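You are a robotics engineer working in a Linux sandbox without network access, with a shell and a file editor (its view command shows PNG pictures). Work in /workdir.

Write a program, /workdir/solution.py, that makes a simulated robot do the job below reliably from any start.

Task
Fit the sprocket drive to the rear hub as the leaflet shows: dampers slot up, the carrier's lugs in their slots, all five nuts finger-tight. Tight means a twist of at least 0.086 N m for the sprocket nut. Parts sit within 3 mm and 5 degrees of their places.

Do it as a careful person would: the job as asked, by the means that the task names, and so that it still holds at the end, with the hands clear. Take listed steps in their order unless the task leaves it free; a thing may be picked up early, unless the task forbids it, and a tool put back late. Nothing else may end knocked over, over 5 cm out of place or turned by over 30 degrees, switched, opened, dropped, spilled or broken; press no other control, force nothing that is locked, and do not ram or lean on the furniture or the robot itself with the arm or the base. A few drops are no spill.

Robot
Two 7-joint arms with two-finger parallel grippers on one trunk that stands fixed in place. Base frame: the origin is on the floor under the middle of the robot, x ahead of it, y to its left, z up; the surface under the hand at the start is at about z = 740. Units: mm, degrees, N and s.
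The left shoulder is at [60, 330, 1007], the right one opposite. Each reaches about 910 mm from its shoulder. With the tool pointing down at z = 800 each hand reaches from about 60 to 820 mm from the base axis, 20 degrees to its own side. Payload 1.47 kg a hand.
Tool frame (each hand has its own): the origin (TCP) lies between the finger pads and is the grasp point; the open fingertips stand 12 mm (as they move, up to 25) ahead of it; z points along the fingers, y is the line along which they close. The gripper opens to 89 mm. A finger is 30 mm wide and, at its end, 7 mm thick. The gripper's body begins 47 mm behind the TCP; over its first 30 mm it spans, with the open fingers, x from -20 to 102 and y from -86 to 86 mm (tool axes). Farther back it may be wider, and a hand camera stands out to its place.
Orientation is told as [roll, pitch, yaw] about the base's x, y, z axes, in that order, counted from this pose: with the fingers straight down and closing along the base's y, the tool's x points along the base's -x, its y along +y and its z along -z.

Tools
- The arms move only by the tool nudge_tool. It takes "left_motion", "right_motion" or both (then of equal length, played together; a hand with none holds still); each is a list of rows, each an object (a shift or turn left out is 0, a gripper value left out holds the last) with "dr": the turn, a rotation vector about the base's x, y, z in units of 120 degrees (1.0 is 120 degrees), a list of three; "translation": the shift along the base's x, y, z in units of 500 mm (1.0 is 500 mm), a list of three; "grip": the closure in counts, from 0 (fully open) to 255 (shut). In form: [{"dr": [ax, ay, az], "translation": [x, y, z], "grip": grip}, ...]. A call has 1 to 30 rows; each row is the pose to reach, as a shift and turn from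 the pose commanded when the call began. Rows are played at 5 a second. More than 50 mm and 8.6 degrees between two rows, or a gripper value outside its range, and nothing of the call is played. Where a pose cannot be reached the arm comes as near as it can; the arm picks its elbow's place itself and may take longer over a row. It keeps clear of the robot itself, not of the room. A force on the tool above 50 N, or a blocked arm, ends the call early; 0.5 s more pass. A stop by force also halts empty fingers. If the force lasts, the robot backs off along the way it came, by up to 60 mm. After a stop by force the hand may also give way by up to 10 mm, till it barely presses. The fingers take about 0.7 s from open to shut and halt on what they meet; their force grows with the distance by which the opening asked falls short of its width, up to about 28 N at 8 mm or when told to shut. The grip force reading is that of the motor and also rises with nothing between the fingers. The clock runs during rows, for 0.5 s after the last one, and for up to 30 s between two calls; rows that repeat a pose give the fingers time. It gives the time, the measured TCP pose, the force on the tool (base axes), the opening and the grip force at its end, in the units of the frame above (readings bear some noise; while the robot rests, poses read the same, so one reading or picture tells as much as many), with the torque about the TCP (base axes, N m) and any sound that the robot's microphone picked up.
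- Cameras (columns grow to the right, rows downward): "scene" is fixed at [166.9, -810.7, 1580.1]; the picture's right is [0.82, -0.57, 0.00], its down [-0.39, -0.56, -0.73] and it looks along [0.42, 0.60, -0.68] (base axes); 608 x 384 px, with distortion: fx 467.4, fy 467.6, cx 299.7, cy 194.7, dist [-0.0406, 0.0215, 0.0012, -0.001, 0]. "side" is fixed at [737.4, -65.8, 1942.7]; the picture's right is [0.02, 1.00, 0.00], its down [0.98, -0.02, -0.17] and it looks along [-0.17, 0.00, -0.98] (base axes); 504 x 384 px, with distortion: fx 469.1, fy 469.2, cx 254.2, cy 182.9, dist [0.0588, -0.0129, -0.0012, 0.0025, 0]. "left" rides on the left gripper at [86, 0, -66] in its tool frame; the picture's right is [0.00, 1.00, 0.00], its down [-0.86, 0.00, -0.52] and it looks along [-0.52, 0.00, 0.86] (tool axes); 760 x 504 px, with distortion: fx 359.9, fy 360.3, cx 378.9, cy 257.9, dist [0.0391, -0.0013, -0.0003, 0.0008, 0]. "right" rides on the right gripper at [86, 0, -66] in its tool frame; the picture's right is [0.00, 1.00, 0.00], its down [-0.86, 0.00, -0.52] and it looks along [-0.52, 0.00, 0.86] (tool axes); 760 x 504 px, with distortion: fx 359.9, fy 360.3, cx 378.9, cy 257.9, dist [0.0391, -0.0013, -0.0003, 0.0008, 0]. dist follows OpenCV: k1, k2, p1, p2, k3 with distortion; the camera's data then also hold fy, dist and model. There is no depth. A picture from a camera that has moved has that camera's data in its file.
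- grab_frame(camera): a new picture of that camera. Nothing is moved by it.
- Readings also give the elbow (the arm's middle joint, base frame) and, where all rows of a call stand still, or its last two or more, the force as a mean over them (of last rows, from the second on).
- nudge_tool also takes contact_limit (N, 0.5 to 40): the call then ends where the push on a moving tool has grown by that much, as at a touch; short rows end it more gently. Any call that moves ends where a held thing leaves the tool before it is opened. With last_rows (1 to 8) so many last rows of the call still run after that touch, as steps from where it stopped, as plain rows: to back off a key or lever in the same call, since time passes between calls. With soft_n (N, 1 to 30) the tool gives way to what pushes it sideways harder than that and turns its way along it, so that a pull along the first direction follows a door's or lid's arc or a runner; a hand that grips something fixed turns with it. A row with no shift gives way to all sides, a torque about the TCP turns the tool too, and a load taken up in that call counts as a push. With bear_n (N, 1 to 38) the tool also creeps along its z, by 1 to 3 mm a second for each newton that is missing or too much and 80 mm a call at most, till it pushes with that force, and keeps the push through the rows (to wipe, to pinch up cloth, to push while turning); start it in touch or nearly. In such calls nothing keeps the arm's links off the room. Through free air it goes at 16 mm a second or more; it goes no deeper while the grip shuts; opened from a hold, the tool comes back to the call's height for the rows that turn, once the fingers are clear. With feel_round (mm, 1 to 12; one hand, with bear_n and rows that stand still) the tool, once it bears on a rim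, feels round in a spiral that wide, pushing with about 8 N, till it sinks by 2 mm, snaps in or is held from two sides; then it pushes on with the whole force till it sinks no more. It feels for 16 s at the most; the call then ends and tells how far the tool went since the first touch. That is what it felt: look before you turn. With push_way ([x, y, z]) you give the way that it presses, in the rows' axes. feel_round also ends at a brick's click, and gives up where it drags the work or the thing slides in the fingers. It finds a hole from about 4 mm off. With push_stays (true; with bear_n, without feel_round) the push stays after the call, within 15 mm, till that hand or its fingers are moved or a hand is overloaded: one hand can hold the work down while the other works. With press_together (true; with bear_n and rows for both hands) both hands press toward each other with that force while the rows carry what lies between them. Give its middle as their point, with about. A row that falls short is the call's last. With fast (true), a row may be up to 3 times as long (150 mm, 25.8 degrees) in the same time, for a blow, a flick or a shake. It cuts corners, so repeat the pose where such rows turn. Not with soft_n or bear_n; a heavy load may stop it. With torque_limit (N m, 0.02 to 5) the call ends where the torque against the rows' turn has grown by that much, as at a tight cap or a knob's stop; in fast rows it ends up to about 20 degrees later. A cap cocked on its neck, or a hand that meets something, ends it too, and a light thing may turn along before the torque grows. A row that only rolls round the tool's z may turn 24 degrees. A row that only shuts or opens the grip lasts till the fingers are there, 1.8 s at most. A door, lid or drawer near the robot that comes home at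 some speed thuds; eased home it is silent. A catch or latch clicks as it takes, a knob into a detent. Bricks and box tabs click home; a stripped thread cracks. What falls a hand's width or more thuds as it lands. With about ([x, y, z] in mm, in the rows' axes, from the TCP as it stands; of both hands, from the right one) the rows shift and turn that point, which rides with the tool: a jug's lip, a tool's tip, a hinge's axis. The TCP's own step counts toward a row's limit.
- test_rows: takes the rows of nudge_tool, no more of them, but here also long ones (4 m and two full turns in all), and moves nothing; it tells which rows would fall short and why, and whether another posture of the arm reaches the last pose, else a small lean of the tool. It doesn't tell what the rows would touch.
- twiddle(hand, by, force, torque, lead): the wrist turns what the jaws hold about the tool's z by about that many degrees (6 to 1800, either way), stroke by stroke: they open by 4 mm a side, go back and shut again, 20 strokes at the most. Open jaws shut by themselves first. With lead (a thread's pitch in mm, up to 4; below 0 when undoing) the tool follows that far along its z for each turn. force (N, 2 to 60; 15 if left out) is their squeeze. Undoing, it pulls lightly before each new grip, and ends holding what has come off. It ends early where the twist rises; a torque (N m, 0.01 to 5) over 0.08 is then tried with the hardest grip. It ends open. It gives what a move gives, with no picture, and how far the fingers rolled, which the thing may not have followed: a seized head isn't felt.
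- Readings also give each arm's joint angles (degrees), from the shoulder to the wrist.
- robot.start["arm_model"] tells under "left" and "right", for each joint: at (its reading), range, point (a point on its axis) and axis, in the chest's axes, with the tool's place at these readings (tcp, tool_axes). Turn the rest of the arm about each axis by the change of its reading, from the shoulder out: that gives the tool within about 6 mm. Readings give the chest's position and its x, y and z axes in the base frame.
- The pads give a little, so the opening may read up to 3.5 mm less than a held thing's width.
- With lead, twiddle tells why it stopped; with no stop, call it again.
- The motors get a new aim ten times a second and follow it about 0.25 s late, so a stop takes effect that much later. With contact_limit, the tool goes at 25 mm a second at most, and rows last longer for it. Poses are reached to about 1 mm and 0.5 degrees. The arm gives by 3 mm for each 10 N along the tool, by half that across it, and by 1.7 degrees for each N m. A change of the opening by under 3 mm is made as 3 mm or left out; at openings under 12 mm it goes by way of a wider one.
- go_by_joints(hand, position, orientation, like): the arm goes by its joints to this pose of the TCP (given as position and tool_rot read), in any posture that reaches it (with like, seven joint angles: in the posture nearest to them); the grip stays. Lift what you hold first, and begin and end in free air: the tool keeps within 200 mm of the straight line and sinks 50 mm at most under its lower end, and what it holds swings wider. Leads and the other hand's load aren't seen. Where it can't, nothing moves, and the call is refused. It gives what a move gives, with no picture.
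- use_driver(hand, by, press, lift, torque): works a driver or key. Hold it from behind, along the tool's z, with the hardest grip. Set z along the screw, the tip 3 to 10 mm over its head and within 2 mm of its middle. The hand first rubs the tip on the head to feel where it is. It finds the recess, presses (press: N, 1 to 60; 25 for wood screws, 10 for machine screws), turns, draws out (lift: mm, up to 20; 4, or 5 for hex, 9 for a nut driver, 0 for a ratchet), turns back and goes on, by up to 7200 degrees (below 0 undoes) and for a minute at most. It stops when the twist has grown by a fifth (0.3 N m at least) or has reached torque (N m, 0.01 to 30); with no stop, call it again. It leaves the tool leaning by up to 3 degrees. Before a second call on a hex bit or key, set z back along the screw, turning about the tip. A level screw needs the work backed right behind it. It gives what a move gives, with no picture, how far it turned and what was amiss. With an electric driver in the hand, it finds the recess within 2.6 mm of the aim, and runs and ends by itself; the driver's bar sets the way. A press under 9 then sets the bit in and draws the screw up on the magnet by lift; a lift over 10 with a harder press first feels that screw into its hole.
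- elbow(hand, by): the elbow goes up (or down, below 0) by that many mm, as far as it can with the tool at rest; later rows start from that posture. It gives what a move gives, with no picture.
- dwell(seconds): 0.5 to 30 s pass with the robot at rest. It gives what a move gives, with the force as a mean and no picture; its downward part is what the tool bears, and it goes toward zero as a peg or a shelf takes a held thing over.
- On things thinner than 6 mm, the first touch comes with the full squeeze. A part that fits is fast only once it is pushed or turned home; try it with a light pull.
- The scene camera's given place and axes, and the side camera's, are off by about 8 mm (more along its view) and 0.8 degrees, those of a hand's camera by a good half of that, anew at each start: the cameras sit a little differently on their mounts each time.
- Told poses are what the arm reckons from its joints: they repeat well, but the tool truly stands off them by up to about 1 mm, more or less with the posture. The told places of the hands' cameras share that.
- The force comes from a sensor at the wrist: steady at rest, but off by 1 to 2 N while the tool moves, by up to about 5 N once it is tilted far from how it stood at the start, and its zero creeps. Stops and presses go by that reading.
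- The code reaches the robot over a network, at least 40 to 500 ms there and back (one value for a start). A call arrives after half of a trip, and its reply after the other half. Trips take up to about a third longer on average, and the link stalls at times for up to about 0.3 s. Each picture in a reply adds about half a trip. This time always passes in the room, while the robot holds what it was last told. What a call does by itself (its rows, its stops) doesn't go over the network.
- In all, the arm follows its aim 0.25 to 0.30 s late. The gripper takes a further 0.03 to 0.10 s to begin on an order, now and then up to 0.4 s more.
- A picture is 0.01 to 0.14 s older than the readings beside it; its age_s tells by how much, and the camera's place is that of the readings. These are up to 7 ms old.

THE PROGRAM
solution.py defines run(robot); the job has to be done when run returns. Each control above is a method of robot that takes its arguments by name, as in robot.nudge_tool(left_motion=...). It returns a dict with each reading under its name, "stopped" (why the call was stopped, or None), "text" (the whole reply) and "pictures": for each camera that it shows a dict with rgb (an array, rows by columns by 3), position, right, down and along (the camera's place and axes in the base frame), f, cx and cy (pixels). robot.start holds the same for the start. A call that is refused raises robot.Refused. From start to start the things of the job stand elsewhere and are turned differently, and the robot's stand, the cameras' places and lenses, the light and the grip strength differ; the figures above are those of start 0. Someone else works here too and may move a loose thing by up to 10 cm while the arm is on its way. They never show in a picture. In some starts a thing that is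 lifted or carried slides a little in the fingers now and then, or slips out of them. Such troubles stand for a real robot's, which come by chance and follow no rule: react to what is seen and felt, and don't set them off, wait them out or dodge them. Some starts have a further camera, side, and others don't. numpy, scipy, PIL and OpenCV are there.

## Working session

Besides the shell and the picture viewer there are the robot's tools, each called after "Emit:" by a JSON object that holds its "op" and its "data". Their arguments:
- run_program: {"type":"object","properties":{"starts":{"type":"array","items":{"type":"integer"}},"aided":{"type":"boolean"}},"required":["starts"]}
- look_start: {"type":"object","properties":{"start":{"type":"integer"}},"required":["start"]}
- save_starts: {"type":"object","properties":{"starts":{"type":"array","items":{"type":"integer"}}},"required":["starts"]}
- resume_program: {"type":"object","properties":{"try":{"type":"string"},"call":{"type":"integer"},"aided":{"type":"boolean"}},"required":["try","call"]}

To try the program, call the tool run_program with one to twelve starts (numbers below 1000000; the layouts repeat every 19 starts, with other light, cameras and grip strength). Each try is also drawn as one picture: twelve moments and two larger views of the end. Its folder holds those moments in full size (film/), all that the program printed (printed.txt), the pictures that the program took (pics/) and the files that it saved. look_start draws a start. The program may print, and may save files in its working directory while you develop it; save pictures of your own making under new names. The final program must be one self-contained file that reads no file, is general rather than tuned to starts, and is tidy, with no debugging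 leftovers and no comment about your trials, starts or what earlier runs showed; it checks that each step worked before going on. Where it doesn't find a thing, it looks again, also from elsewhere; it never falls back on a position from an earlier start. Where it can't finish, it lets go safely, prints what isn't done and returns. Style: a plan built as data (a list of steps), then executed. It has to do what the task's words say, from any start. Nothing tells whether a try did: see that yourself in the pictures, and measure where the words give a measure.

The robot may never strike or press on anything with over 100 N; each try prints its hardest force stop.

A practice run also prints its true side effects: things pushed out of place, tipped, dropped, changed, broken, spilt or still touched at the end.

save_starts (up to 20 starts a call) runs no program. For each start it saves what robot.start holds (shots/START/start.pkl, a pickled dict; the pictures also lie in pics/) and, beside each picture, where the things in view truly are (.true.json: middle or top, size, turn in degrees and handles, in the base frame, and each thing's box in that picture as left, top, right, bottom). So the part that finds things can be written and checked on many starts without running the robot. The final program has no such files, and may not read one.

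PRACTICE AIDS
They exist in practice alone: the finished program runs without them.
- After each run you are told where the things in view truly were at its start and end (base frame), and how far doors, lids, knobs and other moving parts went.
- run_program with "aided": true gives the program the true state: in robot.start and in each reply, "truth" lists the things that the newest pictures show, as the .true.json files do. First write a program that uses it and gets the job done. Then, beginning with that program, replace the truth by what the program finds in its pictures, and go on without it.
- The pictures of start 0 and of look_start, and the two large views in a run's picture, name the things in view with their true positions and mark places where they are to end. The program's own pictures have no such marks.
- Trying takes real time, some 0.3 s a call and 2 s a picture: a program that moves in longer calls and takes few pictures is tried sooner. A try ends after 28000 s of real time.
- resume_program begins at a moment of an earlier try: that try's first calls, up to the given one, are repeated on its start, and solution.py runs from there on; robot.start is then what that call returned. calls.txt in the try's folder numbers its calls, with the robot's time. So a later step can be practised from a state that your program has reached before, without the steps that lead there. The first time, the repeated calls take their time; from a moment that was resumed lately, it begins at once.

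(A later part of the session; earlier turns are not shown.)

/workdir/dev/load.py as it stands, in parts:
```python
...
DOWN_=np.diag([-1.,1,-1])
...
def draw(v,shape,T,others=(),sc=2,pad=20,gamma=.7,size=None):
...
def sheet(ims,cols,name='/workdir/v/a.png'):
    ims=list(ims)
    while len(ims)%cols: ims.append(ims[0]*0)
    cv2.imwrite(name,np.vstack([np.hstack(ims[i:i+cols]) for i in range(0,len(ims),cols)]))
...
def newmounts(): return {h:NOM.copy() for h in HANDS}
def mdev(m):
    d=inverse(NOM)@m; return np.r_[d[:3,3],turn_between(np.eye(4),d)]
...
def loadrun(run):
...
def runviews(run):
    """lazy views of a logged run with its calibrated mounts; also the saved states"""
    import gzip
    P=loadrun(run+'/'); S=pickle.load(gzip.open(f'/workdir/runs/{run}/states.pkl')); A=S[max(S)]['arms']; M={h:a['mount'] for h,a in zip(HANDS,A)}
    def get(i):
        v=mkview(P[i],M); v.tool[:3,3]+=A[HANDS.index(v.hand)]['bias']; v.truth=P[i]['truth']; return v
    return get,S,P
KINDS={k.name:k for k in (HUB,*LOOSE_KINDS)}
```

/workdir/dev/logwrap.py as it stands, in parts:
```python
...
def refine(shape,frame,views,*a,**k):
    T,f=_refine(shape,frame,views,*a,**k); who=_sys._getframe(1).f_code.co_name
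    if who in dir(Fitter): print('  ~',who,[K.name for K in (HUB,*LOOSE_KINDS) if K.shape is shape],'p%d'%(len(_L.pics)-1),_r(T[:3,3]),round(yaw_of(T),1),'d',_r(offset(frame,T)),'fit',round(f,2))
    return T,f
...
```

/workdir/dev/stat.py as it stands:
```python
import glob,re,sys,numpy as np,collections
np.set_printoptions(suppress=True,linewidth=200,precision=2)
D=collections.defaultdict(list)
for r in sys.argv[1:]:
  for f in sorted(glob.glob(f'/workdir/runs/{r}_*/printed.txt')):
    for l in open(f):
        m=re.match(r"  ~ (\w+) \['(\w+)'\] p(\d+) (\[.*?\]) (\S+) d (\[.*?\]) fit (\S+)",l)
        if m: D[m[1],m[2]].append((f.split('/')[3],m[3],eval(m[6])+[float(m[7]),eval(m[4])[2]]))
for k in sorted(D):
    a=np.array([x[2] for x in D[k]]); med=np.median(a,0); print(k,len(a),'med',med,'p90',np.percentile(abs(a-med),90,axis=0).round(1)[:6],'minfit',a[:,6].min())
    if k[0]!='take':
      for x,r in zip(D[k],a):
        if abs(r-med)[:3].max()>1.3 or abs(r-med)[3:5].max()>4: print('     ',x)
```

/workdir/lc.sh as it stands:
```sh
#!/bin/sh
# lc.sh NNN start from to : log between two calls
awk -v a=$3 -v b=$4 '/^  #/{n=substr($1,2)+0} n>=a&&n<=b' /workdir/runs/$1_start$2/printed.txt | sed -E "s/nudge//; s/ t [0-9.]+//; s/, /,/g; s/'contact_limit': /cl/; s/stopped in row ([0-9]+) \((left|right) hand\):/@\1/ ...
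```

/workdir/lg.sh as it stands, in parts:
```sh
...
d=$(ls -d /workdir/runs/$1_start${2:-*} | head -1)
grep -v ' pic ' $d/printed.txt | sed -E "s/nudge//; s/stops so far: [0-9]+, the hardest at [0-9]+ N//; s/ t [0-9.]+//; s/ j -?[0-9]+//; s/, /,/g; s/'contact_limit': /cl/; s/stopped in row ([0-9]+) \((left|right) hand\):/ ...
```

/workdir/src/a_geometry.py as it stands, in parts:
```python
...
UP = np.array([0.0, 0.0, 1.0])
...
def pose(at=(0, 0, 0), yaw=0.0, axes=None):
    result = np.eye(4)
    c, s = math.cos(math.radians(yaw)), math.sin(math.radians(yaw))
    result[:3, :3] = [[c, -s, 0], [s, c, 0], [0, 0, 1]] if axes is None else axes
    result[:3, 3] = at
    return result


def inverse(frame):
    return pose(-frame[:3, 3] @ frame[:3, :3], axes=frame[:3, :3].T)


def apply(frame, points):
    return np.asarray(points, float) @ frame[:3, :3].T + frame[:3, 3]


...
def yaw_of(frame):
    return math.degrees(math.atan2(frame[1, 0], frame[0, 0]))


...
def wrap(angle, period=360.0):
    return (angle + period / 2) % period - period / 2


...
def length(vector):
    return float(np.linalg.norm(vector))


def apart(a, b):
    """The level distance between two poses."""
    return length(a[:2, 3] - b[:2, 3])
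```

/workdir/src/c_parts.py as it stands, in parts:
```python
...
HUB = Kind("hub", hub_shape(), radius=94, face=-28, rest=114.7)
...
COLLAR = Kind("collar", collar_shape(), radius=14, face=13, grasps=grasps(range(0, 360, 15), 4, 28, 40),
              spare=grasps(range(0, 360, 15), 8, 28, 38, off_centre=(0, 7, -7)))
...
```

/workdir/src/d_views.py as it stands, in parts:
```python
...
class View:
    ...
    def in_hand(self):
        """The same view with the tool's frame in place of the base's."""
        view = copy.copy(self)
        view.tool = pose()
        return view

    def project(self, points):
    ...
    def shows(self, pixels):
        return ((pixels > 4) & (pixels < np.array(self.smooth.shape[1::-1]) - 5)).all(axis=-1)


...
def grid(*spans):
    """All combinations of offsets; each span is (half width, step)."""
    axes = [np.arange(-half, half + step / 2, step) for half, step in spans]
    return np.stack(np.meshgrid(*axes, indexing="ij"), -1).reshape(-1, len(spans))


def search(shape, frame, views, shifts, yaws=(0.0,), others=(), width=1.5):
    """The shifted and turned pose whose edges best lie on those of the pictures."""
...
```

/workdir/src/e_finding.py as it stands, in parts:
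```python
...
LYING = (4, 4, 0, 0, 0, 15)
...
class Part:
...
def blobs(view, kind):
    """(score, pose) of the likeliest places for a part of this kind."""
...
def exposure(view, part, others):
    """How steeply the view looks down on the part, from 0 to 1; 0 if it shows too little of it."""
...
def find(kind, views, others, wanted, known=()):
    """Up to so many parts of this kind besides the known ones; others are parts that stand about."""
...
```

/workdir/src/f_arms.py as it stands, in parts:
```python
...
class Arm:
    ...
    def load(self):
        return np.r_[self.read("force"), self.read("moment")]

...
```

```bash
cd /workdir && ./lc.sh 018 42 296 328 | cut -c1-210; echo; ./lc.sh 018 54 208 219 | cut -c1-230; echo; ./lc.sh 018 53 52 68 | cut -c1-170
```

```text
 #296 r [317.8,-153.3,787.2] -54.8 F [-0.2,0.5,0.5] o 19.6 28.2 j -102 
 #297 r [502.5,17.7,915.7] -101.8 F [-0.2,0.6,0.8] o 19.6 27.7 j -23 
 #298 pic 52 right
 ~ hover ['nut'] p52 [-0.1,0.3,27.1] 119.8 d [0.2,0.3,0.0,0.1,1.3,-0.1] fit 0.76
 #299 r [502.8,17.6,913.9] -101.8 F [0.0,0.2,0.9] o 19.6 28.1 j -23 
 #300 r {cl4} [503.1,17.7,906.0] -101.8 F [-0.3,0.7,1.2] o 19.6 27.7 j -23 @6 touch
 #301 r twidd {'by': 1800,'lead': 1.5,'torque': 0.14} [502.8,17.2,901.6] 67.8 F [-0.1,0.3,0.9] o 29.6 0.0 j 149 fingers rolled: 1090.0 | strokes: 7
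 #302 r twidd {'by': 1800,'lead': 1.5,'torque': 0.14} [503.0,17.4,898.4] 57.5 F [-0.1,0.1,0.9] o 30.0 0.1 j 158 fingers rolled: 1090.0 | strokes: 7
 #303 r twidd {'by': 1800,'lead': 1.5,'torque': 0.14} [502.5,17.0,898.4] -140.9 F [0.0,0.1,1.1] o 29.2 0.0 j 3 fingers rolled: 10.0 | strokes: 2 | stopped: the twist at the wrist rose to the torque asked for
 #304 r [502.7,16.5,938.7] -140.9 F [0.1,0.2,0.9] o 29.2 0.0 j 2 
 #305 r [502.8,16.9,984.9] -140.9 F [0.0,0.6,0.8] o 29.2 0.1 j 2 
 #306 r [450.5,-0.4,985.3] 170.0 F [0.0,0.3,0.8] o 88.8 0.0 j 51 
 #307 pic 53 right
 #308 r [450.4,-0.9,985.0] -30.0 F [-0.1,0.1,0.9] o 88.8 0.2 j -107 
 #309 pic 54 right
 ~ measure ['nut'] p54 [502.9,16.9,869.9] 7.5 d [0.4,-0.3,0.7,0.0,0.0,-0.7] fit 0.81
 ~ measure ['carrier'] p54 [450.5,-0.4,838.4] -17.7 d [0.3,-0.5,0.0,-0.0,-0.0,0.1] fit 0.79
STEP [17] screw on nut 2 call 309
 #311 r [331.6,-348.9,985.2] -165.3 F [0.2,0.2,1.0] o 88.8 0.0 j -24 
 #312 pic 55 right
 #313 r [332.1,-349.0,984.7] 138.7 F [0.1,0.5,0.8] o 88.8 0.0 j 23 
 #314 r [332.4,-349.2,984.4] 138.7 F [-0.2,0.5,1.0] o 32.8 0.0 j 23 
 #315 r [331.9,-349.1,802.1] 138.7 F [0.2,0.2,1.1] o 32.8 0.1 j 24 
 #316 pic 56 right
 ~ take ['nut'] p56 [332.2,-348.6,740.0] 17.7 d [0.4,0.7,0.0,-0.0,0.0,-1.0] fit 0.89
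 #317 r {cl6} [332.1,-348.7,766.5] 137.7 F [0.1,0.1,1.2] o 32.8 0.0 j 27 
 #318 r [332.2,-348.7,766.5] 137.7 F [0.1,0.1,1.2] o 19.6 27.9 j 27 
 #319 r [332.3,-348.6,787.3] 137.7 F [-0.3,0.3,0.8] o 19.6 28.1 j 25 
 #320 r [397.7,16.2,916.2] -107.7 F [0.0,-0.2,0.9] o 19.6 27.6 j -22 
 #321 pic 57 right
 ~ hover ['nut'] p57 [-0.1,0.1,26.5] -60.5 d [-0.1,0.1,-0.0,0.1,0.5,-0.5] fit 0.85
 #322 r [398.4,16.2,912.6] -107.7 F [0.0,0.3,1.0] o 19.6 27.4 j -21 
 #323 r {cl4} [398.0,16.2,905.7] -107.7 F [0.2,0.4,1.5] o 19.6 28.3 j -21 @6 touch
 #324 r twidd {'by': 1800,'lead': 1.5,'torque': 0.14} [398.4,16.1,901.8] 72.0 F [0.1,0.1,1.0] o 29.6 0.0 j 155 fingers rolled: 1080.0 | strokes: 7
 #325 r twidd {'by': 1800,'lead': 1.5,'torque': 0.14} [397.0,15.9,899.0] 71.7 F [-0.4,0.4,1.1] o 29.6 0.0 j 155 fingers rolled: 1080.0 | strokes: 7
 #326 r twidd {'by': 1800,'lead': 1.5,'torque': 0.14} [397.2,16.2,899.1] -83.8 F [-0.1,0.2,0.7] o 30.4 0.0 j -47 fingers rolled: 30.0 | strokes: 2 | stopped: the twist at the wrist rose to the torque asked for
 #327 r [396.9,16.4,939.0] -83.8 F [-0.2,0.4,0.7] o 30.4 0.1 j -48 
Could not screw on nut 2: the nut did not run down its stud.
STEP [] free the hand call 327
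 #328 r [397.1,16.5,969.7] -83.8 F [0.0,0.3,0.7] o 30.4 0.0 j -49 

 #208 l {cl4} [282.1,356.5,768.2] 119.9 F [0.2,-0.4,-0.5] o 66.8 27.3 j -48 @6 touch
 #209 l [282.1,356.5,768.2] 119.9 F [0.3,-0.5,-0.2] o 81.6 0.1 j -48 
 #210 l [281.6,356.2,813.0] 119.9 F [0.3,-0.6,-0.1] o 81.6 0.0 j -45 
 #212 l [282.0,355.5,984.9] 119.9 F [0.4,-0.3,-0.3] o 81.6 0.1 j -37 
 #213 l [279.5,360.4,985.1] -150.0 F [0.2,-0.6,-0.3] o 88.8 0.1 j 51 
 #214 pic 38 left
 #215 l [280.3,360.8,985.1] -150.5 F [0.4,-0.4,0.0] o 88.8 0.1 j 51 
 #216 l [280.3,360.8,985.1] -150.5 F [0.3,-0.4,0.0] o 48.9 0.0 j 51 
 #217 l [279.5,360.8,836.5] -150.5 F [0.0,-0.3,-0.4] o 48.9 0.0 j 53 
Could not set damper 5 into a pocket,slot up: the left hand did not arrive: out of reach.
STEP [] free the hand call 217
 #218 l [279.9,361.3,867.0] -150.5 F [0.1,-0.8,-0.2] o 48.9 0.0 j 52 
 #219 l [399.9,560.2,1100.5] 179.9 F [0.0,-0.5,-0.3] o 48.9 0.1 j 0 

 #52 pic 19 left
 ~ mount [-0.11,0.07,-0.83,0.06,0.35,-0.14] hub [449.59,49.4,854.77] 17.97 fit 0.83
 ~ bench 11515
STEP [1] move small parts away from the hub call 52
 #54 l [579.9,122.8,985.0] -164.9 F [-0.4,-0.3,0.3] o 88.9 0.0 j 44 
 #55 pic 20 left
 #56 l [586.8,124.7,985.0] [0.1,3.9,-164.8] F [-0.4,-0.3,0.1] o 88.9 0.1 j 45 
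 #57 l [586.8,124.6,985.1] [0.1,3.9,-164.8] F [-0.5,-0.3,0.1] o 38.1 0.0 j 45 
 #58 l [586.9,124.7,808.0] [-0.2,4.2,-164.8] F [-0.3,-0.2,0.0] o 38.1 0.0 j 53 
 #59 pic 21 left
 ~ take ['collar'] p21 [587.6,125.5,740.0] 0.0 d [-0.6,-0.3,0.0,0.0,0.0,0.0] fit 0.31
 #60 l [586.7,124.9,984.9] [-0.2,4.3,-164.8] F [-0.3,-0.3,-0.1] o 38.1 0.1 j 45 
 #61 l [586.8,125.0,984.7] [-0.3,4.3,-164.8] F [-0.4,-0.3,0.0] o 88.9 0.2 j 45 
 #62 pic 22 left
 #63 l [586.9,125.1,984.7] [0.0,3.8,-165.3] F [-0.3,-0.3,0.1] o 88.9 0.0 j 44 
 #64 l [586.9,125.1,984.7] [0.0,3.8,-165.3] F [-0.2,-0.3,0.2] o 38.1 0.1 j 44 
 #65 l [586.3,124.8,808.5] [0.1,4.2,-164.8] F [-0.4,-0.1,0.1] o 38.1 0.2 j 52 
 #66 pic 23 left
 ~ take ['collar'] p23 [587.3,124.9,740.0] 30.1 d [-0.9,-0.9,0.0,0.0,-0.0,0.0] fit 0.29
 #67 l [586.6,124.6,985.5] [0.1,4.3,-164.8] F [-0.1,-0.5,-0.1] o 38.1 0.0 j 45 
 #68 l [586.7,124.6,985.3] [0.1,4.2,-164.8] F [-0.2,-0.4,-0.1] o 88.9 0.1 j 45 
```

```bash
cd /workdir && sed -n 150,200p dev/load.py; cat dev/pics.py; grep -h -B2 "held thing left the tool" runs/018_start*/printed.txt | grep -B2 " o [0-9]\.[0-9] " | grep "^  #" | sed -E "s/nudge//; s/ F \[.*\] o/ o/; s/, /,/g; s/ j -?[0-9]+//; s/stopped in row ([0-9]+).*/@\1 SLIP/" | cut -c1-110
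```

```text
from load import *
import sys
# pics.py run scale cols idx...
P=loadrun(sys.argv[1]); sc=float(sys.argv[2]); ims=[]
for i in map(int,sys.argv[4:]):
    im=P[i]['rgb'][:,:,::-1]
    im=im[::-1,::-1] if P[i]['hand'] in HANDS else cv2.resize(im,(760,504))
    im=cv2.resize(((im/255.)**.7*255).astype(np.uint8),None,fx=sc,fy=sc,interpolation=cv2.INTER_AREA); cv2.putText(im,f"{i} {P[i]['tag']}",(5,20),0,.6,(0,255,255),2); ims.append(im)
sheet(ims,int(sys.argv[3]))
  #182 l   t 307.9 [541.4,259.1,779.9] [0.0,-0.1,-165.8] o 31.5 22.7 
  #183 l   t 309.7 [541.1,258.9,799.1] [0.0,-0.1,-165.8] o 31.5 22.4 
  #184 l   t 315.2 [555.7,-164.4,907.4] [-0.1,0.2,107.9] o 0.0 17.2 @25 SLIP
  #244 r   t 424.8 [436.6,-418.2,779.9] [-0.2,0.1,-147.6] o 31.5 22.9 
  #245 r   t 426.6 [436.7,-417.9,799.5] [-0.2,0.1,-147.6] o 31.5 23.1 
  #246 r   t 430.2 [503.5,-275.2,886.8] [0.0,0.2,-85.1] o 0.0 18.3 @15 SLIP
  #132 l   t 259.9 [617.5,513.8,779.9] [-0.3,-0.1,-177.5] o 32.0 27.5 
  #133 l   t 261.8 [617.7,513.3,799.4] [-0.3,-0.1,-177.5] o 32.0 27.6 
  #134 l   t 264.0 [536.7,388.7,815.5] [0.0,-0.1,140.2] o 0.0 22.6 @7 SLIP
  #152 l   t 300.5 [404.3,186.5,924.0] [0.4,0.4,107.9] o 31.7 27.0 
  #153 l   t 302.6 [371.9,255.8,914.3] [0.4,0.1,126.7] o 0.0 22.4 heard: thud | @6 SLIP
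  #59 l  {'contact_limit': 6} t 116.2 [469.0,313.0,779.4] [-0.1,0.0,90.8] o 48.3 0.1 
  #60 l   t 117.5 [469.0,313.0,779.8] [-0.2,0.0,90.7] o 31.6 27.1 
  #61 l   t 119.1 [469.0,312.7,799.2] [-0.2,0.0,90.7] o 0.0 19.7 @6 SLIP
  #128 l   t 262.1 [352.3,455.1,779.3] [0.1,-0.1,158.1] o 31.7 27.7 
  #129 l   t 264.2 [351.8,454.7,799.6] [0.1,0.0,158.1] o 31.7 27.6 
  #130 l   t 267.4 [375.6,402.6,809.5] [-0.2,0.2,-120.1] o 0.0 22.5 @13 SLIP
  #183 l   t 361.7 [394.4,612.6,779.4] [-0.1,0.1,-139.0] o 31.7 27.4 
  #184 l   t 363.8 [394.8,612.6,799.2] [-0.1,0.1,-139.1] o 31.7 28.0 
  #185 l   t 365.6 [416.9,502.0,809.4] [0.1,0.0,-144.5] o 0.0 22.6 @6 SLIP
  #64 l   t 126.9 [286.4,88.8,769.0] [0.0,-0.1,-1.0] o 17.2 24.9 
  #65 l   t 128.7 [287.2,89.0,788.3] [0.0,-0.1,-1.1] o 17.2 25.1 
  #66 l   t 130.7 [286.4,145.6,801.6] [0.1,-0.2,44.4] o 0.0 20.0 @7 SLIP
  #342 r   t 729.5 [310.2,-238.0,766.7] [0.1,0.0,-133.6] o 18.8 24.5 
  #343 r   t 731.4 [310.4,-238.2,787.2] [0.1,0.0,-133.6] o 18.8 24.8 
  #344 r   t 732.9 [331.5,-164.8,817.4] [0.1,0.3,-125.6] o 0.0 20.5 @6 SLIP
```

```bash
cd /workdir && ./lc.sh 018 46 135 152 | cut -c1-170; grep -h "~ bench [0-9]" runs/018_start*/printed.txt | tr -d '\n'; echo; grep -h " test " runs/018_start*/printed.txt | cut -c1-200 | head; cd dev; cat > /tmp/a.py <<'EOF'
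from load import *
P=pickle.load(open('../runs/018_start54/meta.pkl','rb'))
for i in (36,37,38,39,40): print(P[i]['state']['left_position'],P[i]['state']['left_joint angles'],P[i]['state']['left_elbow'])
st=pickle.load(open('../shots/0/start.pkl','rb')); m=st['arm_model']['left']; print([j['range'] for j in m['joints']] if 'joints' in m else m)
EOF
PYTHONPATH=. python3 /tmp/a.py; grep -n "def loadrun" -A32 load.py; python3 stat.py 018
```

```text
 #135 l [536.4,388.8,845.3] 140.3 F [0.4,0.4,0.0] o 0.0 22.5 j -38 
 #136 l [399.4,559.7,1099.9] -179.9 F [0.7,0.4,0.0] o 0.0 22.7 j -39 
 #137 l go_by {'position': [400.0,560.0,1100.0],'orientation': [0,0,180],'like': [-85,45,70,115,-45,70,0]} [400.1,559.7,1100.2] 180.0 F [0.7,0.6,-0.1] o 0.0 22.8 j -37 
STEP [4] set damper 2 into a pocket,slot up call 137
 #139 l [348.7,674.3,984.5] -150.1 F [0.2,0.5,0.2] o 89.0 0.1 j -20 
 #140 pic 32 left
 #141 l [349.9,674.6,984.7] -149.6 F [0.2,0.4,0.2] o 89.0 0.0 j -19 
 #142 l [349.9,674.6,984.7] -149.6 F [0.3,0.2,0.2] o 48.0 0.0 j -19 
 #143 l [349.2,674.0,814.6] -149.7 F [0.5,0.5,0.3] o 48.0 0.0 j -18 
 #144 pic 33 left
 ~ take ['damper'] p33 [349.0,674.2,740.0] -59.6 d [-0.3,-0.0,0.0,-0.0,-0.0,0.3] fit 0.64
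 #145 l {cl6} [349.1,674.7,779.2] -149.7 F [0.4,0.0,0.3] o 48.0 0.0 j -17 
 #146 l [349.0,674.8,779.3] -149.6 F [0.4,0.1,0.3] o 31.7 26.8 j -17 
 #147 l [348.9,674.4,798.7] -149.6 F [0.4,0.5,-0.4] o 31.7 26.6 j -18 
 #148 l [405.5,185.5,904.9] 108.1 F [0.5,0.7,0.2] o 31.7 26.5 j -60 
 #149 pic 34 left
 ~ hover ['damper'] p34 [3.5,0.2,39.3] 91.5 d [3.6,-0.6,0.0,0.0,3.0,1.5] fit 0.37
 #150 l [405.9,185.3,902.4] 108.1 F [0.4,0.2,-0.1] o 31.7 27.1 j -60 
 #151 l {cl18} [404.8,186.3,893.5] 108.0 F [-1.9,1.2,-0.9] o 31.7 26.9 j -60 @7 touch
Could not set damper 2 into a pocket,slot up: the damper does not enter its pocket.
STEP [] free the hand call 151
 #152 l [404.3,186.5,924.0] 107.9 F [0.3,0.6,-0.2] o 31.7 27.0 j -61 
  ~ bench 11515  ~ bench 11515  ~ bench 11515  ~ bench 11515  ~ bench 11315  ~ bench 11515  ~ bench 11515  ~ bench 11515  ~ bench 11515  ~ bench 11515  ~ bench 11515  ~ bench 11505
  #198 test left hand would fall short: row 5, 6, 7, 8 (row 5: joint 7 at its end (1 is at the shoulder); short by 4.0 mm and 57.0 degrees; another posture of the arm reach
  #119 test left hand would fall short: row 5, 6, 7, 8 (row 5: joint 2, 7 at its end (1 is at the shoulder); short by 24.0 mm and 81.0 degrees; another posture of the arm r
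  #53 test left hand would fall short: row 5, 6, 7, 8, 9 (row 5: the arm would meet the robot's body; short by 2.0 mm and 21.0 degrees; another posture of the arm reaches 
  #272 test left hand would fall short: row 5, 6, 7, 8 (row 5: the arm would meet the robot's body; short by 4.0 mm and 43.0 degrees; another posture of the arm reaches the
  #167 test left hand would fall short: row 9 (row 9: joint 7 at its end (1 is at the shoulder); short by 100.0 mm and 2.0 degrees; another posture of the arm reaches the l
  #53 test left hand would fall short: row 5, 6, 7, 8, 9, 10 (row 5: the arm would meet the robot's body; short by 3.0 mm and 33.0 degrees; another posture of the arm reac
  #52 test left hand would fall short: row 5, 6, 7, 10 (row 5: joint 2, 7 at its end (1 is at the shoulder); short by 2.0 mm and 3.0 degrees; another posture of the arm re
  #181 test left hand would fall short: row 5, 6, 7, 8, 9, 10 (row 5: joint 2, 7 at its end (1 is at the shoulder); short by 25.0 mm and 99.0 degrees; another posture of th
  #221 test left hand would fall short: row 3 (row 3: the arm would meet the robot's body; short by 41.0 mm and 0.0 degrees; another posture of the arm reaches the last pos
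  #230 test left hand would fall short: row 3 (row 3: the arm would meet the robot's body; short by 41.0 mm and 0.0 degrees; another posture of the arm reaches the last pos
124:def loadrun(run):
125-    d=sorted(glob.glob(f'/workdir/runs/{run}'+('' if run.endswith('/') else '*')))[0]
126-    P=pickle.load(open(d+'/meta.pkl','rb'))
127-    fs=sorted(f for f in glob.glob(d+'/pics/*.png') if not os.path.basename(f).startswith('000_'))
128-    fs=fs[len(fs)-len(P):]
129-    class Lazy(dict):
130-        def __missing__(s,k):
131-            if k!='rgb': raise KeyError(k)
132-            im=cv2.imread(s['file'])[:,:,::-1].copy(); assert int(im.astype(int).sum())==s['sum'],s['file']; return im
133-    return [Lazy(p,file=f) for p,f in zip(P,fs)]
134-def runviews(run):
135-    """lazy views of a logged run with its calibrated mounts; also the saved states"""
136-    import gzip
137-    P=loadrun(run+'/'); S=pickle.load(gzip.open(f'/workdir/runs/{run}/states.pkl')); A=S[max(S)]['arms']; M={h:a['mount'] for h,a in zip(HANDS,A)}
138-    def get(i):
139-        v=mkview(P[i],M); v.tool[:3,3]+=A[HANDS.index(v.hand)]['bias']; v.truth=P[i]['truth']; return v
140-    return get,S,P
141-KINDS={k.name:k for k in (HUB,*LOOSE_KINDS)}
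('hover', 'carrier') 6 med [-0.3  0.   0.   0.  -0.2  0.1  0.8 48.6] p90 [0.2 0.1 0.  0.1 0.2 0.2] minfit 0.69
('hover', 'collar') 7 med [-0.2   0.1   0.    0.   -0.2   0.    0.53 28.8 ] p90 [0.9 0.2 0.  0.  2.4 0. ] minfit 0.5
('hover', 'damper') 56 med [-0.3   0.    0.    0.    0.2  -0.1   0.66 39.5 ] p90 [0.8 0.2 0.  0.1 1.2 0.7] minfit 0.21
      ('018_start38', '44', [1.9, -0.0, -0.0, -0.0, -2.3, -0.4, 0.21, 39.6])
      ('018_start46', '34', [3.6, -0.6, 0.0, 0.0, 3.0, 1.5, 0.37, 39.3])
      ('018_start48', '34', [3.7, -0.0, 0.0, -0.0, 1.3, -0.2, 0.67, 39.2])
      ('018_start49', '26', [4.1, 0.3, 0.0, 0.1, 2.1, -1.0, 0.38, 39.3])
('hover', 'nut') 42 med [-0.5   0.05  0.    0.   -0.9   0.    0.76 27.35] p90 [0.8 0.2 0.  0.1 2.5 0.6] minfit 0.51
      ('018_start38', '28', [1.7, 0.1, -0.0, 0.0, 1.8, 0.1, 0.63, 28.4])
      ('018_start54', '22', [-2.2, 0.0, -0.0, -0.0, -1.5, 0.1, 0.51, 28.5])
('hover', 'sprocket') 6 med [ 0.9  -0.95  0.   -0.1   0.05 -0.2   0.7  22.5 ] p90 [0.7 2.3 0.  0.5 0.4 0.4] minfit 0.66
      ('018_start40', '48', [0.8, 1.1, 0.0, -0.1, 0.1, -0.3, 0.74, 22.7])
      ('018_start44', '62', [1.1, 1.6, 0.0, -0.8, 0.2, 0.2, 0.66, 22.3])
('measure', 'carrier') 38 med [ -0.1    0.1    0.     0.     0.     0.1    0.84 838.5 ] p90 [0.6 0.6 0.1 0.  0.  0.4] minfit 0.76
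('measure', 'collar') 5 med [  0.4    0.3    0.2    0.3   -0.1    0.     0.84 879.5 ] p90 [0.6 0.3 0.2 0.5 0.7 0. ] minfit 0.67
('measure', 'nut') 26 med [  0.     0.     0.4    0.     0.     0.8    0.84 869.75] p90 [0.8 1.  0.4 0.  0.  6.2] minfit 0.73
('measure', 'sprocket') 12 med [ -0.25  -0.15   0.2    0.    -0.15   0.15   0.84 871.  ] p90 [1.5 0.4 0.3 0.2 0.4 0.3] minfit 0.77
      ('018_start44', '64', [1.6, -0.1, 0.3, 0.1, 0.5, -0.1, 0.85, 879.6])
      ('018_start47', '74', [-1.8, -0.0, 0.1, 0.1, -0.4, 0.6, 0.84, 879.2])
      ('018_start51', '49', [-1.6, -0.7, 0.1, 0.3, -0.5, 0.4, 0.87, 880.1])
('take', 'carrier') 6 med [  0.15   0.2    0.     0.     0.    -0.15   0.78 740.  ] p90 [0.6 0.5 0.  0.  0.  0.4] minfit 0.76
('take', 'collar') 27 med [ -0.8   -0.4    0.     0.     0.     0.     0.31 740.  ] p90 [1.2 0.8 0.  0.  0.  0.1] minfit 0.25
('take', 'damper') 62 med [ -0.2    0.1    0.     0.     0.     0.     0.76 740.  ] p90 [0.6 0.5 0.  0.  0.  0.8] minfit 0.05
('take', 'nut') 44 med [ -0.1    0.1    0.     0.     0.     1.65   0.83 740.  ] p90 [ 0.4  0.8  0.   0.   0.  15.9] minfit 0.62
('take', 'sprocket') 7 med [  0.1   -0.1    0.     0.     0.     0.     0.78 758.  ] p90 [0.3 0.5 0.  0.  0.  0.1] minfit 0.71Traceback (most recent call last):
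  File "/tmp/a.py", line 1, in <module>
    from load import *
  File "/workdir/dev/load.py", line 2, in <module>
    exec(''.join(open(f).read() for f in sorted(glob.glob('/workdir/src/*.py'))))
    ~~~~^^^^^^^^^^^^^^^^^^^^^^^^^^^^^^^^^^^^^^^^^^^^^^^^^^^^^^^^^^^^^^^^^^^^^^^^^
  File "<string>", line 7, in <module>
ModuleNotFoundError: No module named 'cv2'
```

```bash
cd /workdir/dev; export OMP_NUM_THREADS=1; cp /tmp/a.py a.py; python3 a.py; cat > t15.py <<'EOF'
from load import *
import re,sys
for d in sorted(glob.glob('../runs/%s_start*'%sys.argv[1])):
    run=os.path.basename(d); P=pickle.load(open(d+'/meta.pkl','rb'))
    for l in open(d+'/printed.txt'):
        m=re.match(r"  ~ hover \['(\w+)'\] p(\d+) (\[.*?\]) (\S+) d (\[.*?\]) fit (\S+)",l)
        if m:
            p=P[int(m[2])]; h=p['hand']; st=p['state']
            tool=pose(st[h+'_position'],axes=Rotation.from_euler('xyz',st[h+'_tool_rot'],degrees=True).as_matrix()@DOWN_)
            ts=[t for t in p['truth'] if t['name'].endswith(m[1])]
            if not ts: continue
            t=min(ts,key=lambda t:length(t['centre']-tool[:3,3])); c=apply(inverse(tool),t['centre'])
            e=np.array(eval(m[3]))-eval(m[5])[:3]-UP*{'damper':10.4,'nut':5.5,'collar':8,'carrier':20.4,'sprocket':3.5}[m[1]]
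            dv=c-e
            if np.abs(dv[[0,2]]).max()>1.7 or t['tilt']>1: print(run[4:],m[1],m[2],'true dev',dv.round(1),'tilt',t['tilt'],'est',m[5],m[6])
EOF
python3 t15.py 018; python3 t15.py 014
```

```text
[285.4, 86.1, 801.8] [-48.7, 78.9, 96.8, 149.3, -78.4, 84.0, -80.4] [287.9, 511.1, 1069.1]
[281.4, 356.4, 783.2] [-165.4, 29.2, 148.7, 176.8, -28.6, 32.2, -48.6] [-33.0, 383.1, 1285.0]
[279.5, 360.4, 985.1] [-145.7, 63.2, 151.4, 153.5, -25.5, 86.9, 51.9] [-125.1, 485.9, 1180.2]
[279.8, 360.9, 984.4] [-145.3, 63.4, 150.9, 153.5, -25.9, 87.0, 51.8] [-123.9, 489.1, 1179.2]
[279.5, 361.4, 984.4] [-145.2, 63.4, 150.8, 153.4, -25.9, 87.1, 51.5] [-124.0, 489.0, 1179.0]
{'at': [46.48, -13.32, -7.64, 107.14, -1.74, 86.05, -140.87], 'range': [[-175.0, 175.0], [-116.0, 118.0], [-175.0, 175.0], [-3.0, 181.0], [-175.0, 175.0], [-95.0, 178.0], [-175.0, 175.0]], 'point': [[60.0, 330.0, 0.0], [60.0, 330.0, 0.0], [13.5, 378.9, 285.1], [53.5, 347.0, 297.1], [324.0, 129.7, 350.9], [324.0, 129.7, 350.9], [382.9, 81.7, 253.9]], 'axis': [[0.0, 0.0, -1.0], [0.7251, 0.6886, 0.0], [0.1586, -0.167, -0.9731], [0.6296, 0.7763, -0.0306], [-0.7735, 0.6301, 0.0687], [0.6315, 0.7753, -0.0004], [0.0001, 0.0004, 1.0]], 'slides': [False, False, False, False, False, False, False], 'tcp': [382.9, 81.6, 104.1], 'tool_axes': [[-1.0, 0.0007, 0.0001], [0.0007, 1.0, -0.0004], [-0.0001, -0.0004, -1.0]]}
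start38 collar 22 true dev [-1.9  0.   0.1] tilt 0 est [-0.2, -0.0, 0.0, -0.0, 0.2, 0.0] 0.52
start38 nut 28 true dev [2.1 0.1 0.1] tilt 0 est [1.7, 0.1, -0.0, 0.0, 1.8, 0.1] 0.63
start38 damper 39 true dev [-2.  -0.4 -1.9] tilt 20 est [-1.6, 0.1, -0.0, 0.1, 1.4, 0.8] 0.34
start38 damper 40 true dev [ -6.8  -0.6 -11.6] tilt 30 est [0.4, 0.4, -0.0, 0.1, -0.0, 0.9] 0.21
start38 damper 43 true dev [ 2.   0.7 -1.8] tilt 16 est [-0.6, -0.4, -0.0, -0.1, 2.0, -1.4] 0.34
start38 damper 44 true dev [ 0.3  1.1 -6.4] tilt 22 est [1.9, -0.0, -0.0, -0.0, -2.3, -0.4] 0.21
start46 damper 34 true dev [ 1.6 -0.9  3. ] tilt 1 est [3.6, -0.6, 0.0, 0.0, 3.0, 1.5] 0.37
start46 damper 52 true dev [ 2.1 -0.8 -0.7] tilt 1 est [0.3, 0.1, 0.0, -0.1, 0.4, -0.1] 0.61
start48 damper 34 true dev [4.3 0.7 1. ] tilt 1 est [3.7, -0.0, 0.0, -0.0, 1.3, -0.2] 0.67
start49 damper 26 true dev [0.8 0.1 3.9] tilt 1 est [4.1, 0.3, 0.0, 0.1, 2.1, -1.0] 0.38
start52 nut 22 true dev [ 2.1 -0.4 -0.7] tilt 0 est [0.6, -0.1, -0.0, 0.0, -2.3, -0.1] 0.68
start1 damper 38 true dev [ 3.7 -1.2  0.8] tilt 0 est [-0.2, 0.0, 0.1, 0.4, -0.0, -0.5] 0.83
start12 collar 81 true dev [-1.9  0.2  0.3] tilt 0 est [-1.6, 0.0, 1.4, -0.2, -1.4, 0.2] 0.74
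start5 damper 34 true dev [ 0.2 -1.4  2.3] tilt 1 est [-0.2, -0.5, 1.9, 0.5, -0.2, 1.2] 0.56
start7 damper 46 true dev [ 0.6 -0.  -2.4] tilt 0 est [-1.4, -0.2, -1.0, 0.1, -0.4, 0.2] 0.77
start7 damper 51 true dev [ 1.  -1.   4.4] tilt 2 est [1.2, -0.2, -0.3, 0.3, 0.2, 1.1] 0.34
```

```bash
cd /workdir/dev; export OMP_NUM_THREADS=1
cat > t16.py <<'EOF'
from load import *
import re,sys
for d in sorted(glob.glob('../runs/018_start*')):
    run=os.path.basename(d); get,S,P=runviews(run); out={}
    for l in open(d+'/printed.txt'):
        m=re.match(r"  ~ hover \['(\w+)'\] p(\d+) (\[.*?\]) (\S+) d (\[.*?\]) fit (\S+)",l)
        if m and m[1] in sys.argv[1:]:
            v=get(int(m[2])); K=KINDS[m[1]]
            if v.tool[2,3]<880: continue
            g=min(K.grasps,key=lambda g:abs(wrap(yaw_of(inverse(g.tool))-float(m[4]))))
            T=inverse(g.tool); T[:3,3]=np.array(eval(m[3]))-eval(m[5])[:3]
            T1=search(K.shape,T,[v.in_hand()],grid((6,1),(0,1),(6,1)),others=[v.in_hand().fingers])
            T1,f=refine(K.shape,T1,[v.in_hand()],(6,.3,6,.3,1,1))
            dv=T1[:3,3]-T[:3,3]
            out.setdefault(m[1],[]).append(f"{m[2]}{v.hand[0]}({dv@[.74,0,.67]:.1f},{dv@[-.67,0,.74]:.1f},{f:.2f})")
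    for k in out: print(run[9:],k,*out[k])
EOF
python3 t16.py damper nut; ../lc.sh 018 38 185 202 | cut -c1-150
```

```text
38 damper 31r(-0.6,1.3,0.75) 34l(-0.5,0.4,0.72) 39l(10.1,3.8,0.46) 43r(5.2,-0.5,0.38)
40 damper 25l(-1.0,2.2,0.72) 28l(-0.2,1.6,0.65) 31l(-0.4,1.9,0.65) 34l(-0.2,2.2,0.62) 40l(0.0,0.7,0.59)
40 nut 55l(-0.2,2.3,0.67) 60r(-0.4,-0.0,0.70) 65r(0.1,-1.8,0.59) 70r(0.3,-4.0,0.71) 84l(0.1,1.1,0.85)
42 damper 22l(-0.2,1.6,0.71) 25l(-0.3,1.5,0.78) 28l(-0.3,0.8,0.72) 34l(-0.3,1.0,0.60) 37l(-0.2,0.9,0.64)
42 nut 52r(0.1,3.5,0.81) 57r(-0.1,0.4,0.84) 60r(-0.1,-0.8,0.70) 63r(-0.4,1.3,0.81) 66r(-0.6,1.2,0.84)
44 damper 28l(-0.0,1.8,0.65) 31l(-0.3,1.4,0.65) 34l(-0.2,1.2,0.70) 37l(-0.3,1.5,0.73) 40l(-0.5,1.0,0.60)
44 nut 71l(6.9,-0.0,0.54) 76l(-0.2,-3.1,0.71) 81l(-0.4,-0.1,0.81) 86r(-0.2,1.3,0.85) 91l(-0.2,-1.9,0.75)
46 damper 29r(-0.4,1.0,0.61) 34l(3.4,3.1,0.61) 49l(-0.2,1.1,0.63) 55l(-0.4,0.5,0.61)
47 damper 49r(-0.1,1.1,0.57) 52l(-0.3,1.3,0.67) 55l(-0.3,1.3,0.79) 58l(-0.4,1.2,0.72) 64l(-0.3,1.3,0.74)
47 nut 81r(-0.3,1.0,0.69) 86r(-0.3,1.0,0.73) 91r(-0.3,-0.3,0.83) 96r(0.1,0.8,0.79) 101r(-0.4,1.3,0.82)
48 damper 24l(-0.5,1.4,0.76) 27l(0.1,1.3,0.79) 30l(-0.3,1.1,0.70) 34l(2.9,-0.8,0.63) 73l(-0.3,0.8,0.76)
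48 nut 89r(-0.2,1.8,0.84) 94l(-0.3,-1.6,0.77) 99l(0.1,3.0,0.85) 104r(-0.2,4.7,0.67) 109r(-0.8,0.2,0.80)
49 damper 23r(-0.4,1.8,0.66) 26l(2.5,5.0,0.75) 31l(-0.2,1.4,0.79) 51l(-0.3,-0.2,0.72)
51 damper 27l(-0.2,0.4,0.85) 30l(-0.4,0.6,0.69) 33l(-0.2,-0.3,0.59) 36l(-0.7,0.6,0.72) 39l(-0.4,0.2,0.71)
51 nut 54l(0.1,-1.3,0.81) 61r(-0.3,1.2,0.82) 66r(-0.4,0.5,0.89) 71r(-0.4,-0.1,0.79) 76r(-0.3,0.2,0.78)
52 damper 28l(-0.5,1.8,0.79) 31l(-0.3,1.7,0.77) 34l(-0.3,1.9,0.61) 37l(-0.4,1.5,0.59)
54 damper 25l(0.0,0.1,0.62) 28l(-0.2,0.4,0.67) 31l(-0.6,0.7,0.60) 34l(-0.8,1.0,0.67)
 #185 l [551.6,-160.0,937.0] 107.8 F [-0.6,0.0,-0.3] o 0.0 17.4 j -20 
 #186 l [399.6,561.3,1100.0] 179.9 F [-0.4,-0.2,-0.2] o 0.0 16.3 j -32 
 #187 l go_by {'position': [400.0,560.0,1100.0],'orientation': [0,0,180],'like': [-85,45,70,115,-45,70,0]} [399.7,560.0,1100.2] 179.9 F [-0.4,-0.2,-0.
STEP [6] set damper 3 into a pocket,slot up call 187
 #189 l [551.7,337.4,984.6] -131.2 F [-0.4,0.1,-0.3] o 88.5 0.1 j 50 
 #190 pic 37 left
 #191 l [551.8,337.3,985.0] -131.8 F [-0.3,-0.3,-0.5] o 88.5 0.2 j 49 
 #192 l [551.8,337.3,985.0] -131.8 F [-0.1,0.0,-0.5] o 48.3 0.0 j 49 
 #193 l [551.7,337.1,813.8] -131.7 F [-0.1,0.1,-0.2] o 48.3 0.0 j 59 
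 #194 pic 38 left
 ~ take ['damper'] p38 [551.6,336.1,740.0] -41.4 d [-0.0,-0.1,0.0,0.0,0.0,0.3] fit 0.75
 #195 l {cl6} [551.4,336.9,779.3] -131.5 F [-0.1,0.3,-0.4] o 48.3 0.0 j 62 
 #196 l [551.3,336.9,779.5] -131.2 F [0.0,0.2,0.2] o 31.5 22.7 j 62 
 #197 l [551.2,337.4,798.7] -131.2 F [-0.2,0.1,-0.9] o 31.5 22.4 j 60 
 #198 l [554.8,-165.4,910.2] 108.1 F [-2.3,-1.6,8.2] o 31.5 22.9 j -15 
 #199 l [554.9,-165.4,910.2] 108.1 F [-1.8,-1.9,7.9] o 31.5 23.6 j -15 
 #200 pic 39 left
 ~ hover ['damper'] p39 [-1.3,0.9,39.5] 90.8 d [-1.6,0.1,-0.0,0.1,1.4,0.8] fit 0.34
 #201 l [554.6,-166.0,906.3] 107.5 F [-4.8,-0.6,13.9] o 31.9 22.7 j -16 
 #202 l {cl18} [556.4,-164.6,898.8] 108.0 F [-0.4,0.3,-0.4] o 31.5 23.1 j -15 @8 touch
Could not set damper 3 into a pocket,slot up: the damper does not enter its pocket.
STEP [] free the hand call 202
```

```bash
cd /workdir/dev; export OMP_NUM_THREADS=1
cat > crops.py <<'EOF'
from load import *
def crop(v,p,half=60,size=240,gamma=.7,label=''):
    p=np.asarray(p,float); c=v.project(p); sc=size/2/(half*v.focal[0]/apply(inverse(v.camera),p)[2])
    M=np.array([[sc,0,size/2-c[0]*sc],[0,sc,size/2-c[1]*sc]])
    im=cv2.warpAffine(((v.rgb[:,:,::-1]/255.)**gamma*255).astype(np.uint8),M,(size,size),flags=cv2.INTER_CUBIC)[::-1,::-1].copy()
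    cv2.putText(im,label,(3,14),0,.45,(0,255,255),1); return im
EOF
cat > a.py <<'EOF'
from crops import *
ims=[]
for run,idx,p,h in (('46',range(-12,0),(378,269,768),90),('49',range(-12,0),(388,395,756),60),('52',(38,50,49,48,47,46,45,44,43,42,41,40,39),(653,714,751),60),('53',(20,21),(590,122,748),40),('38',(36,),(554,-164,856),80)):
    get,S,P=runviews('018_start'+run); n=0
    for i in idx:
        v=get(i)
        if v.shows(v.project(np.array(p,float))) and n<(5 if run=='46' else 4): ims.append(crop(v,p,h,label=f'{run}:{i}')); n+=1
sheet(ims,5)
EOF
python3 a.py
```

```text
(no output)
```

View /workdir/v/a.png

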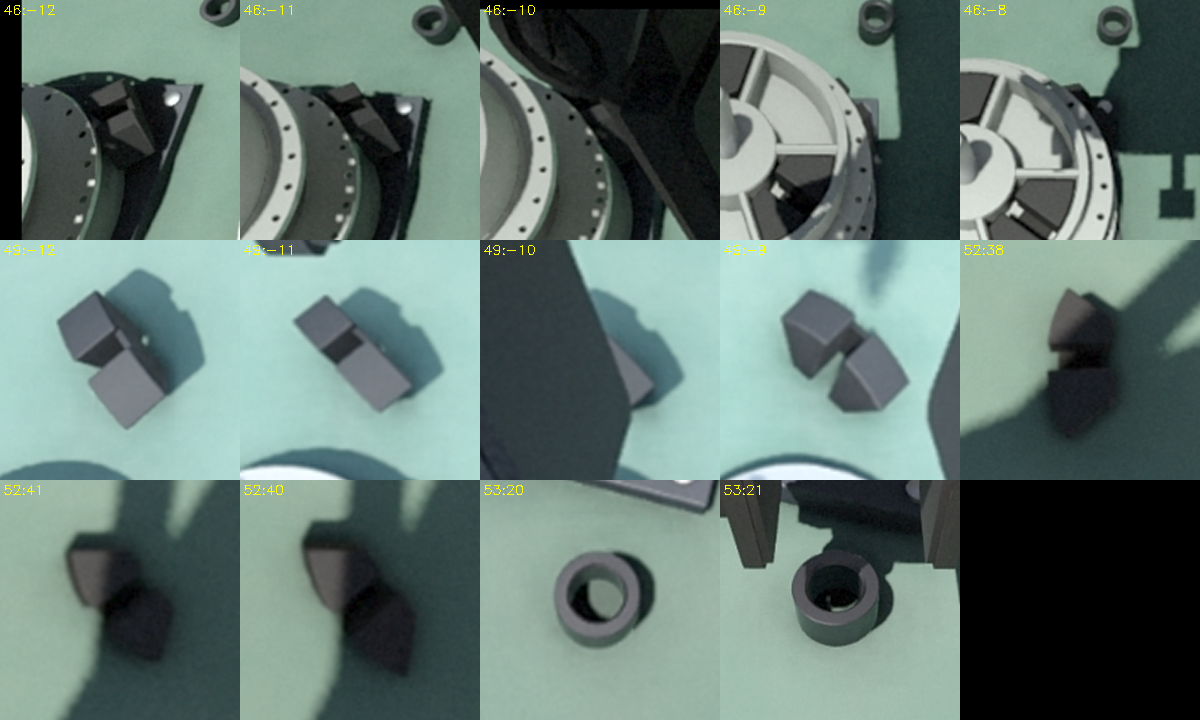

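```bash
cd /workdir/dev; export OMP_NUM_THREADS=1; cat > a.py <<'EOF'
from crops import *
ims=[]
get,S,P=runviews('018_start53')
print([(n,f[:3,3].round(1)) for n,f in S[1]['bench']['loose'] if n=='collar'],[mdev(a['mount']).round(1) for a in S[1]['arms']],[a['bias'] for a in S[1]['arms']])
for i in (20,21):
    v=get(i); print([t for t in v.truth if 'collar' in t['name']][0]['centre'])
    for c in ((588,125.7),(590,122)):
        T,f=refine(COLLAR.shape,pose([*c,740]),[v],LYING); print(i,T[:2,3].round(1),f); ims.append(draw(v,COLLAR.shape,T,size=300))
P=loadrun('018_start47/'); M=newmounts()
get,S,P=runviews('018_start47')
for k in (0,12,24):
    V=[get(i) for i in range(k,k+12)]
    for j,v in enumerate(V):
        b=[(round(float(s),2),f[:2,3].round(),round(exposure(v,Part(HUB,f),[]),2)) for s,f in blobs(v,HUB) if apart(f,pose([450,0,0]))<80]
        if b: print(k+j,b)
    print([(p.frame[:3,3].round(),p.fit) for p in find(HUB,V,[],1)])
for i in (4,5,10,11): ims.append(crop(get(i),(450,0,830),200,300))
sheet(ims,4)
EOF
python3 a.py
```

```text
[('collar', array([586.3, 125. , 740. ]))] [array([-1.9, -1.5, -8.2,  0.3,  0. , -0.2]), array([ 2.2,  3.4, -8.4, -0.2,  0.2, -0.3])] [array([-0.16683089,  0.33173186,  0.        ]), array([0., 0., 0.])]
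[590.0, 122.0, 748.0]
20 [588.2 125.8] 0.6356028305723312
20 [590.2 121.1] 0.8994432683501925
[590.0, 122.0, 748.0]
21 [587.6 125.5] 0.3144530719608491
21 [590.4 121.1] 0.7734612026384898
1 [(0.45, array([462.,  42.]), 0.0)]
3 [(0.38, array([516.,  26.]), np.float64(0.9))]
4 [(0.48, array([446.,  -4.]), np.float64(0.89))]
5 [(0.36, array([442.,  -2.]), 0.0)]
9 [(0.39, array([514., -28.]), np.float64(0.89))]
10 [(0.51, array([446.,   4.]), np.float64(0.87))]
11 [(0.36, array([444.,   4.]), 0.0)]
[(array([449.,   0., 855.]), 0.6792309584837509)]
15 [(0.46, array([442., -14.]), np.float64(0.74))]
16 [(0.57, array([442., -10.]), np.float64(0.78))]
17 [(0.32, array([420.,  50.]), 0.0)]
22 [(0.52, array([444.,  12.]), np.float64(0.76))]
23 [(0.33, array([422., -52.]), 0.0)]
[(array([450.,   1., 855.]), 0.6223382516885456)]
27 [(0.53, array([442.,   4.]), np.float64(0.87))]
28 [(0.55, array([448.,   0.]), np.float64(0.94))]
29 [(0.43, array([428.,   6.]), 0.0)]
33 [(0.53, array([442.,   2.]), np.float64(0.86))]
34 [(0.54, array([448.,   0.]), np.float64(0.94))]
35 [(0.43, array([428.,  -6.]), 0.0)]
[(array([450.,   0., 855.]), 0.7092388247774027)]
```

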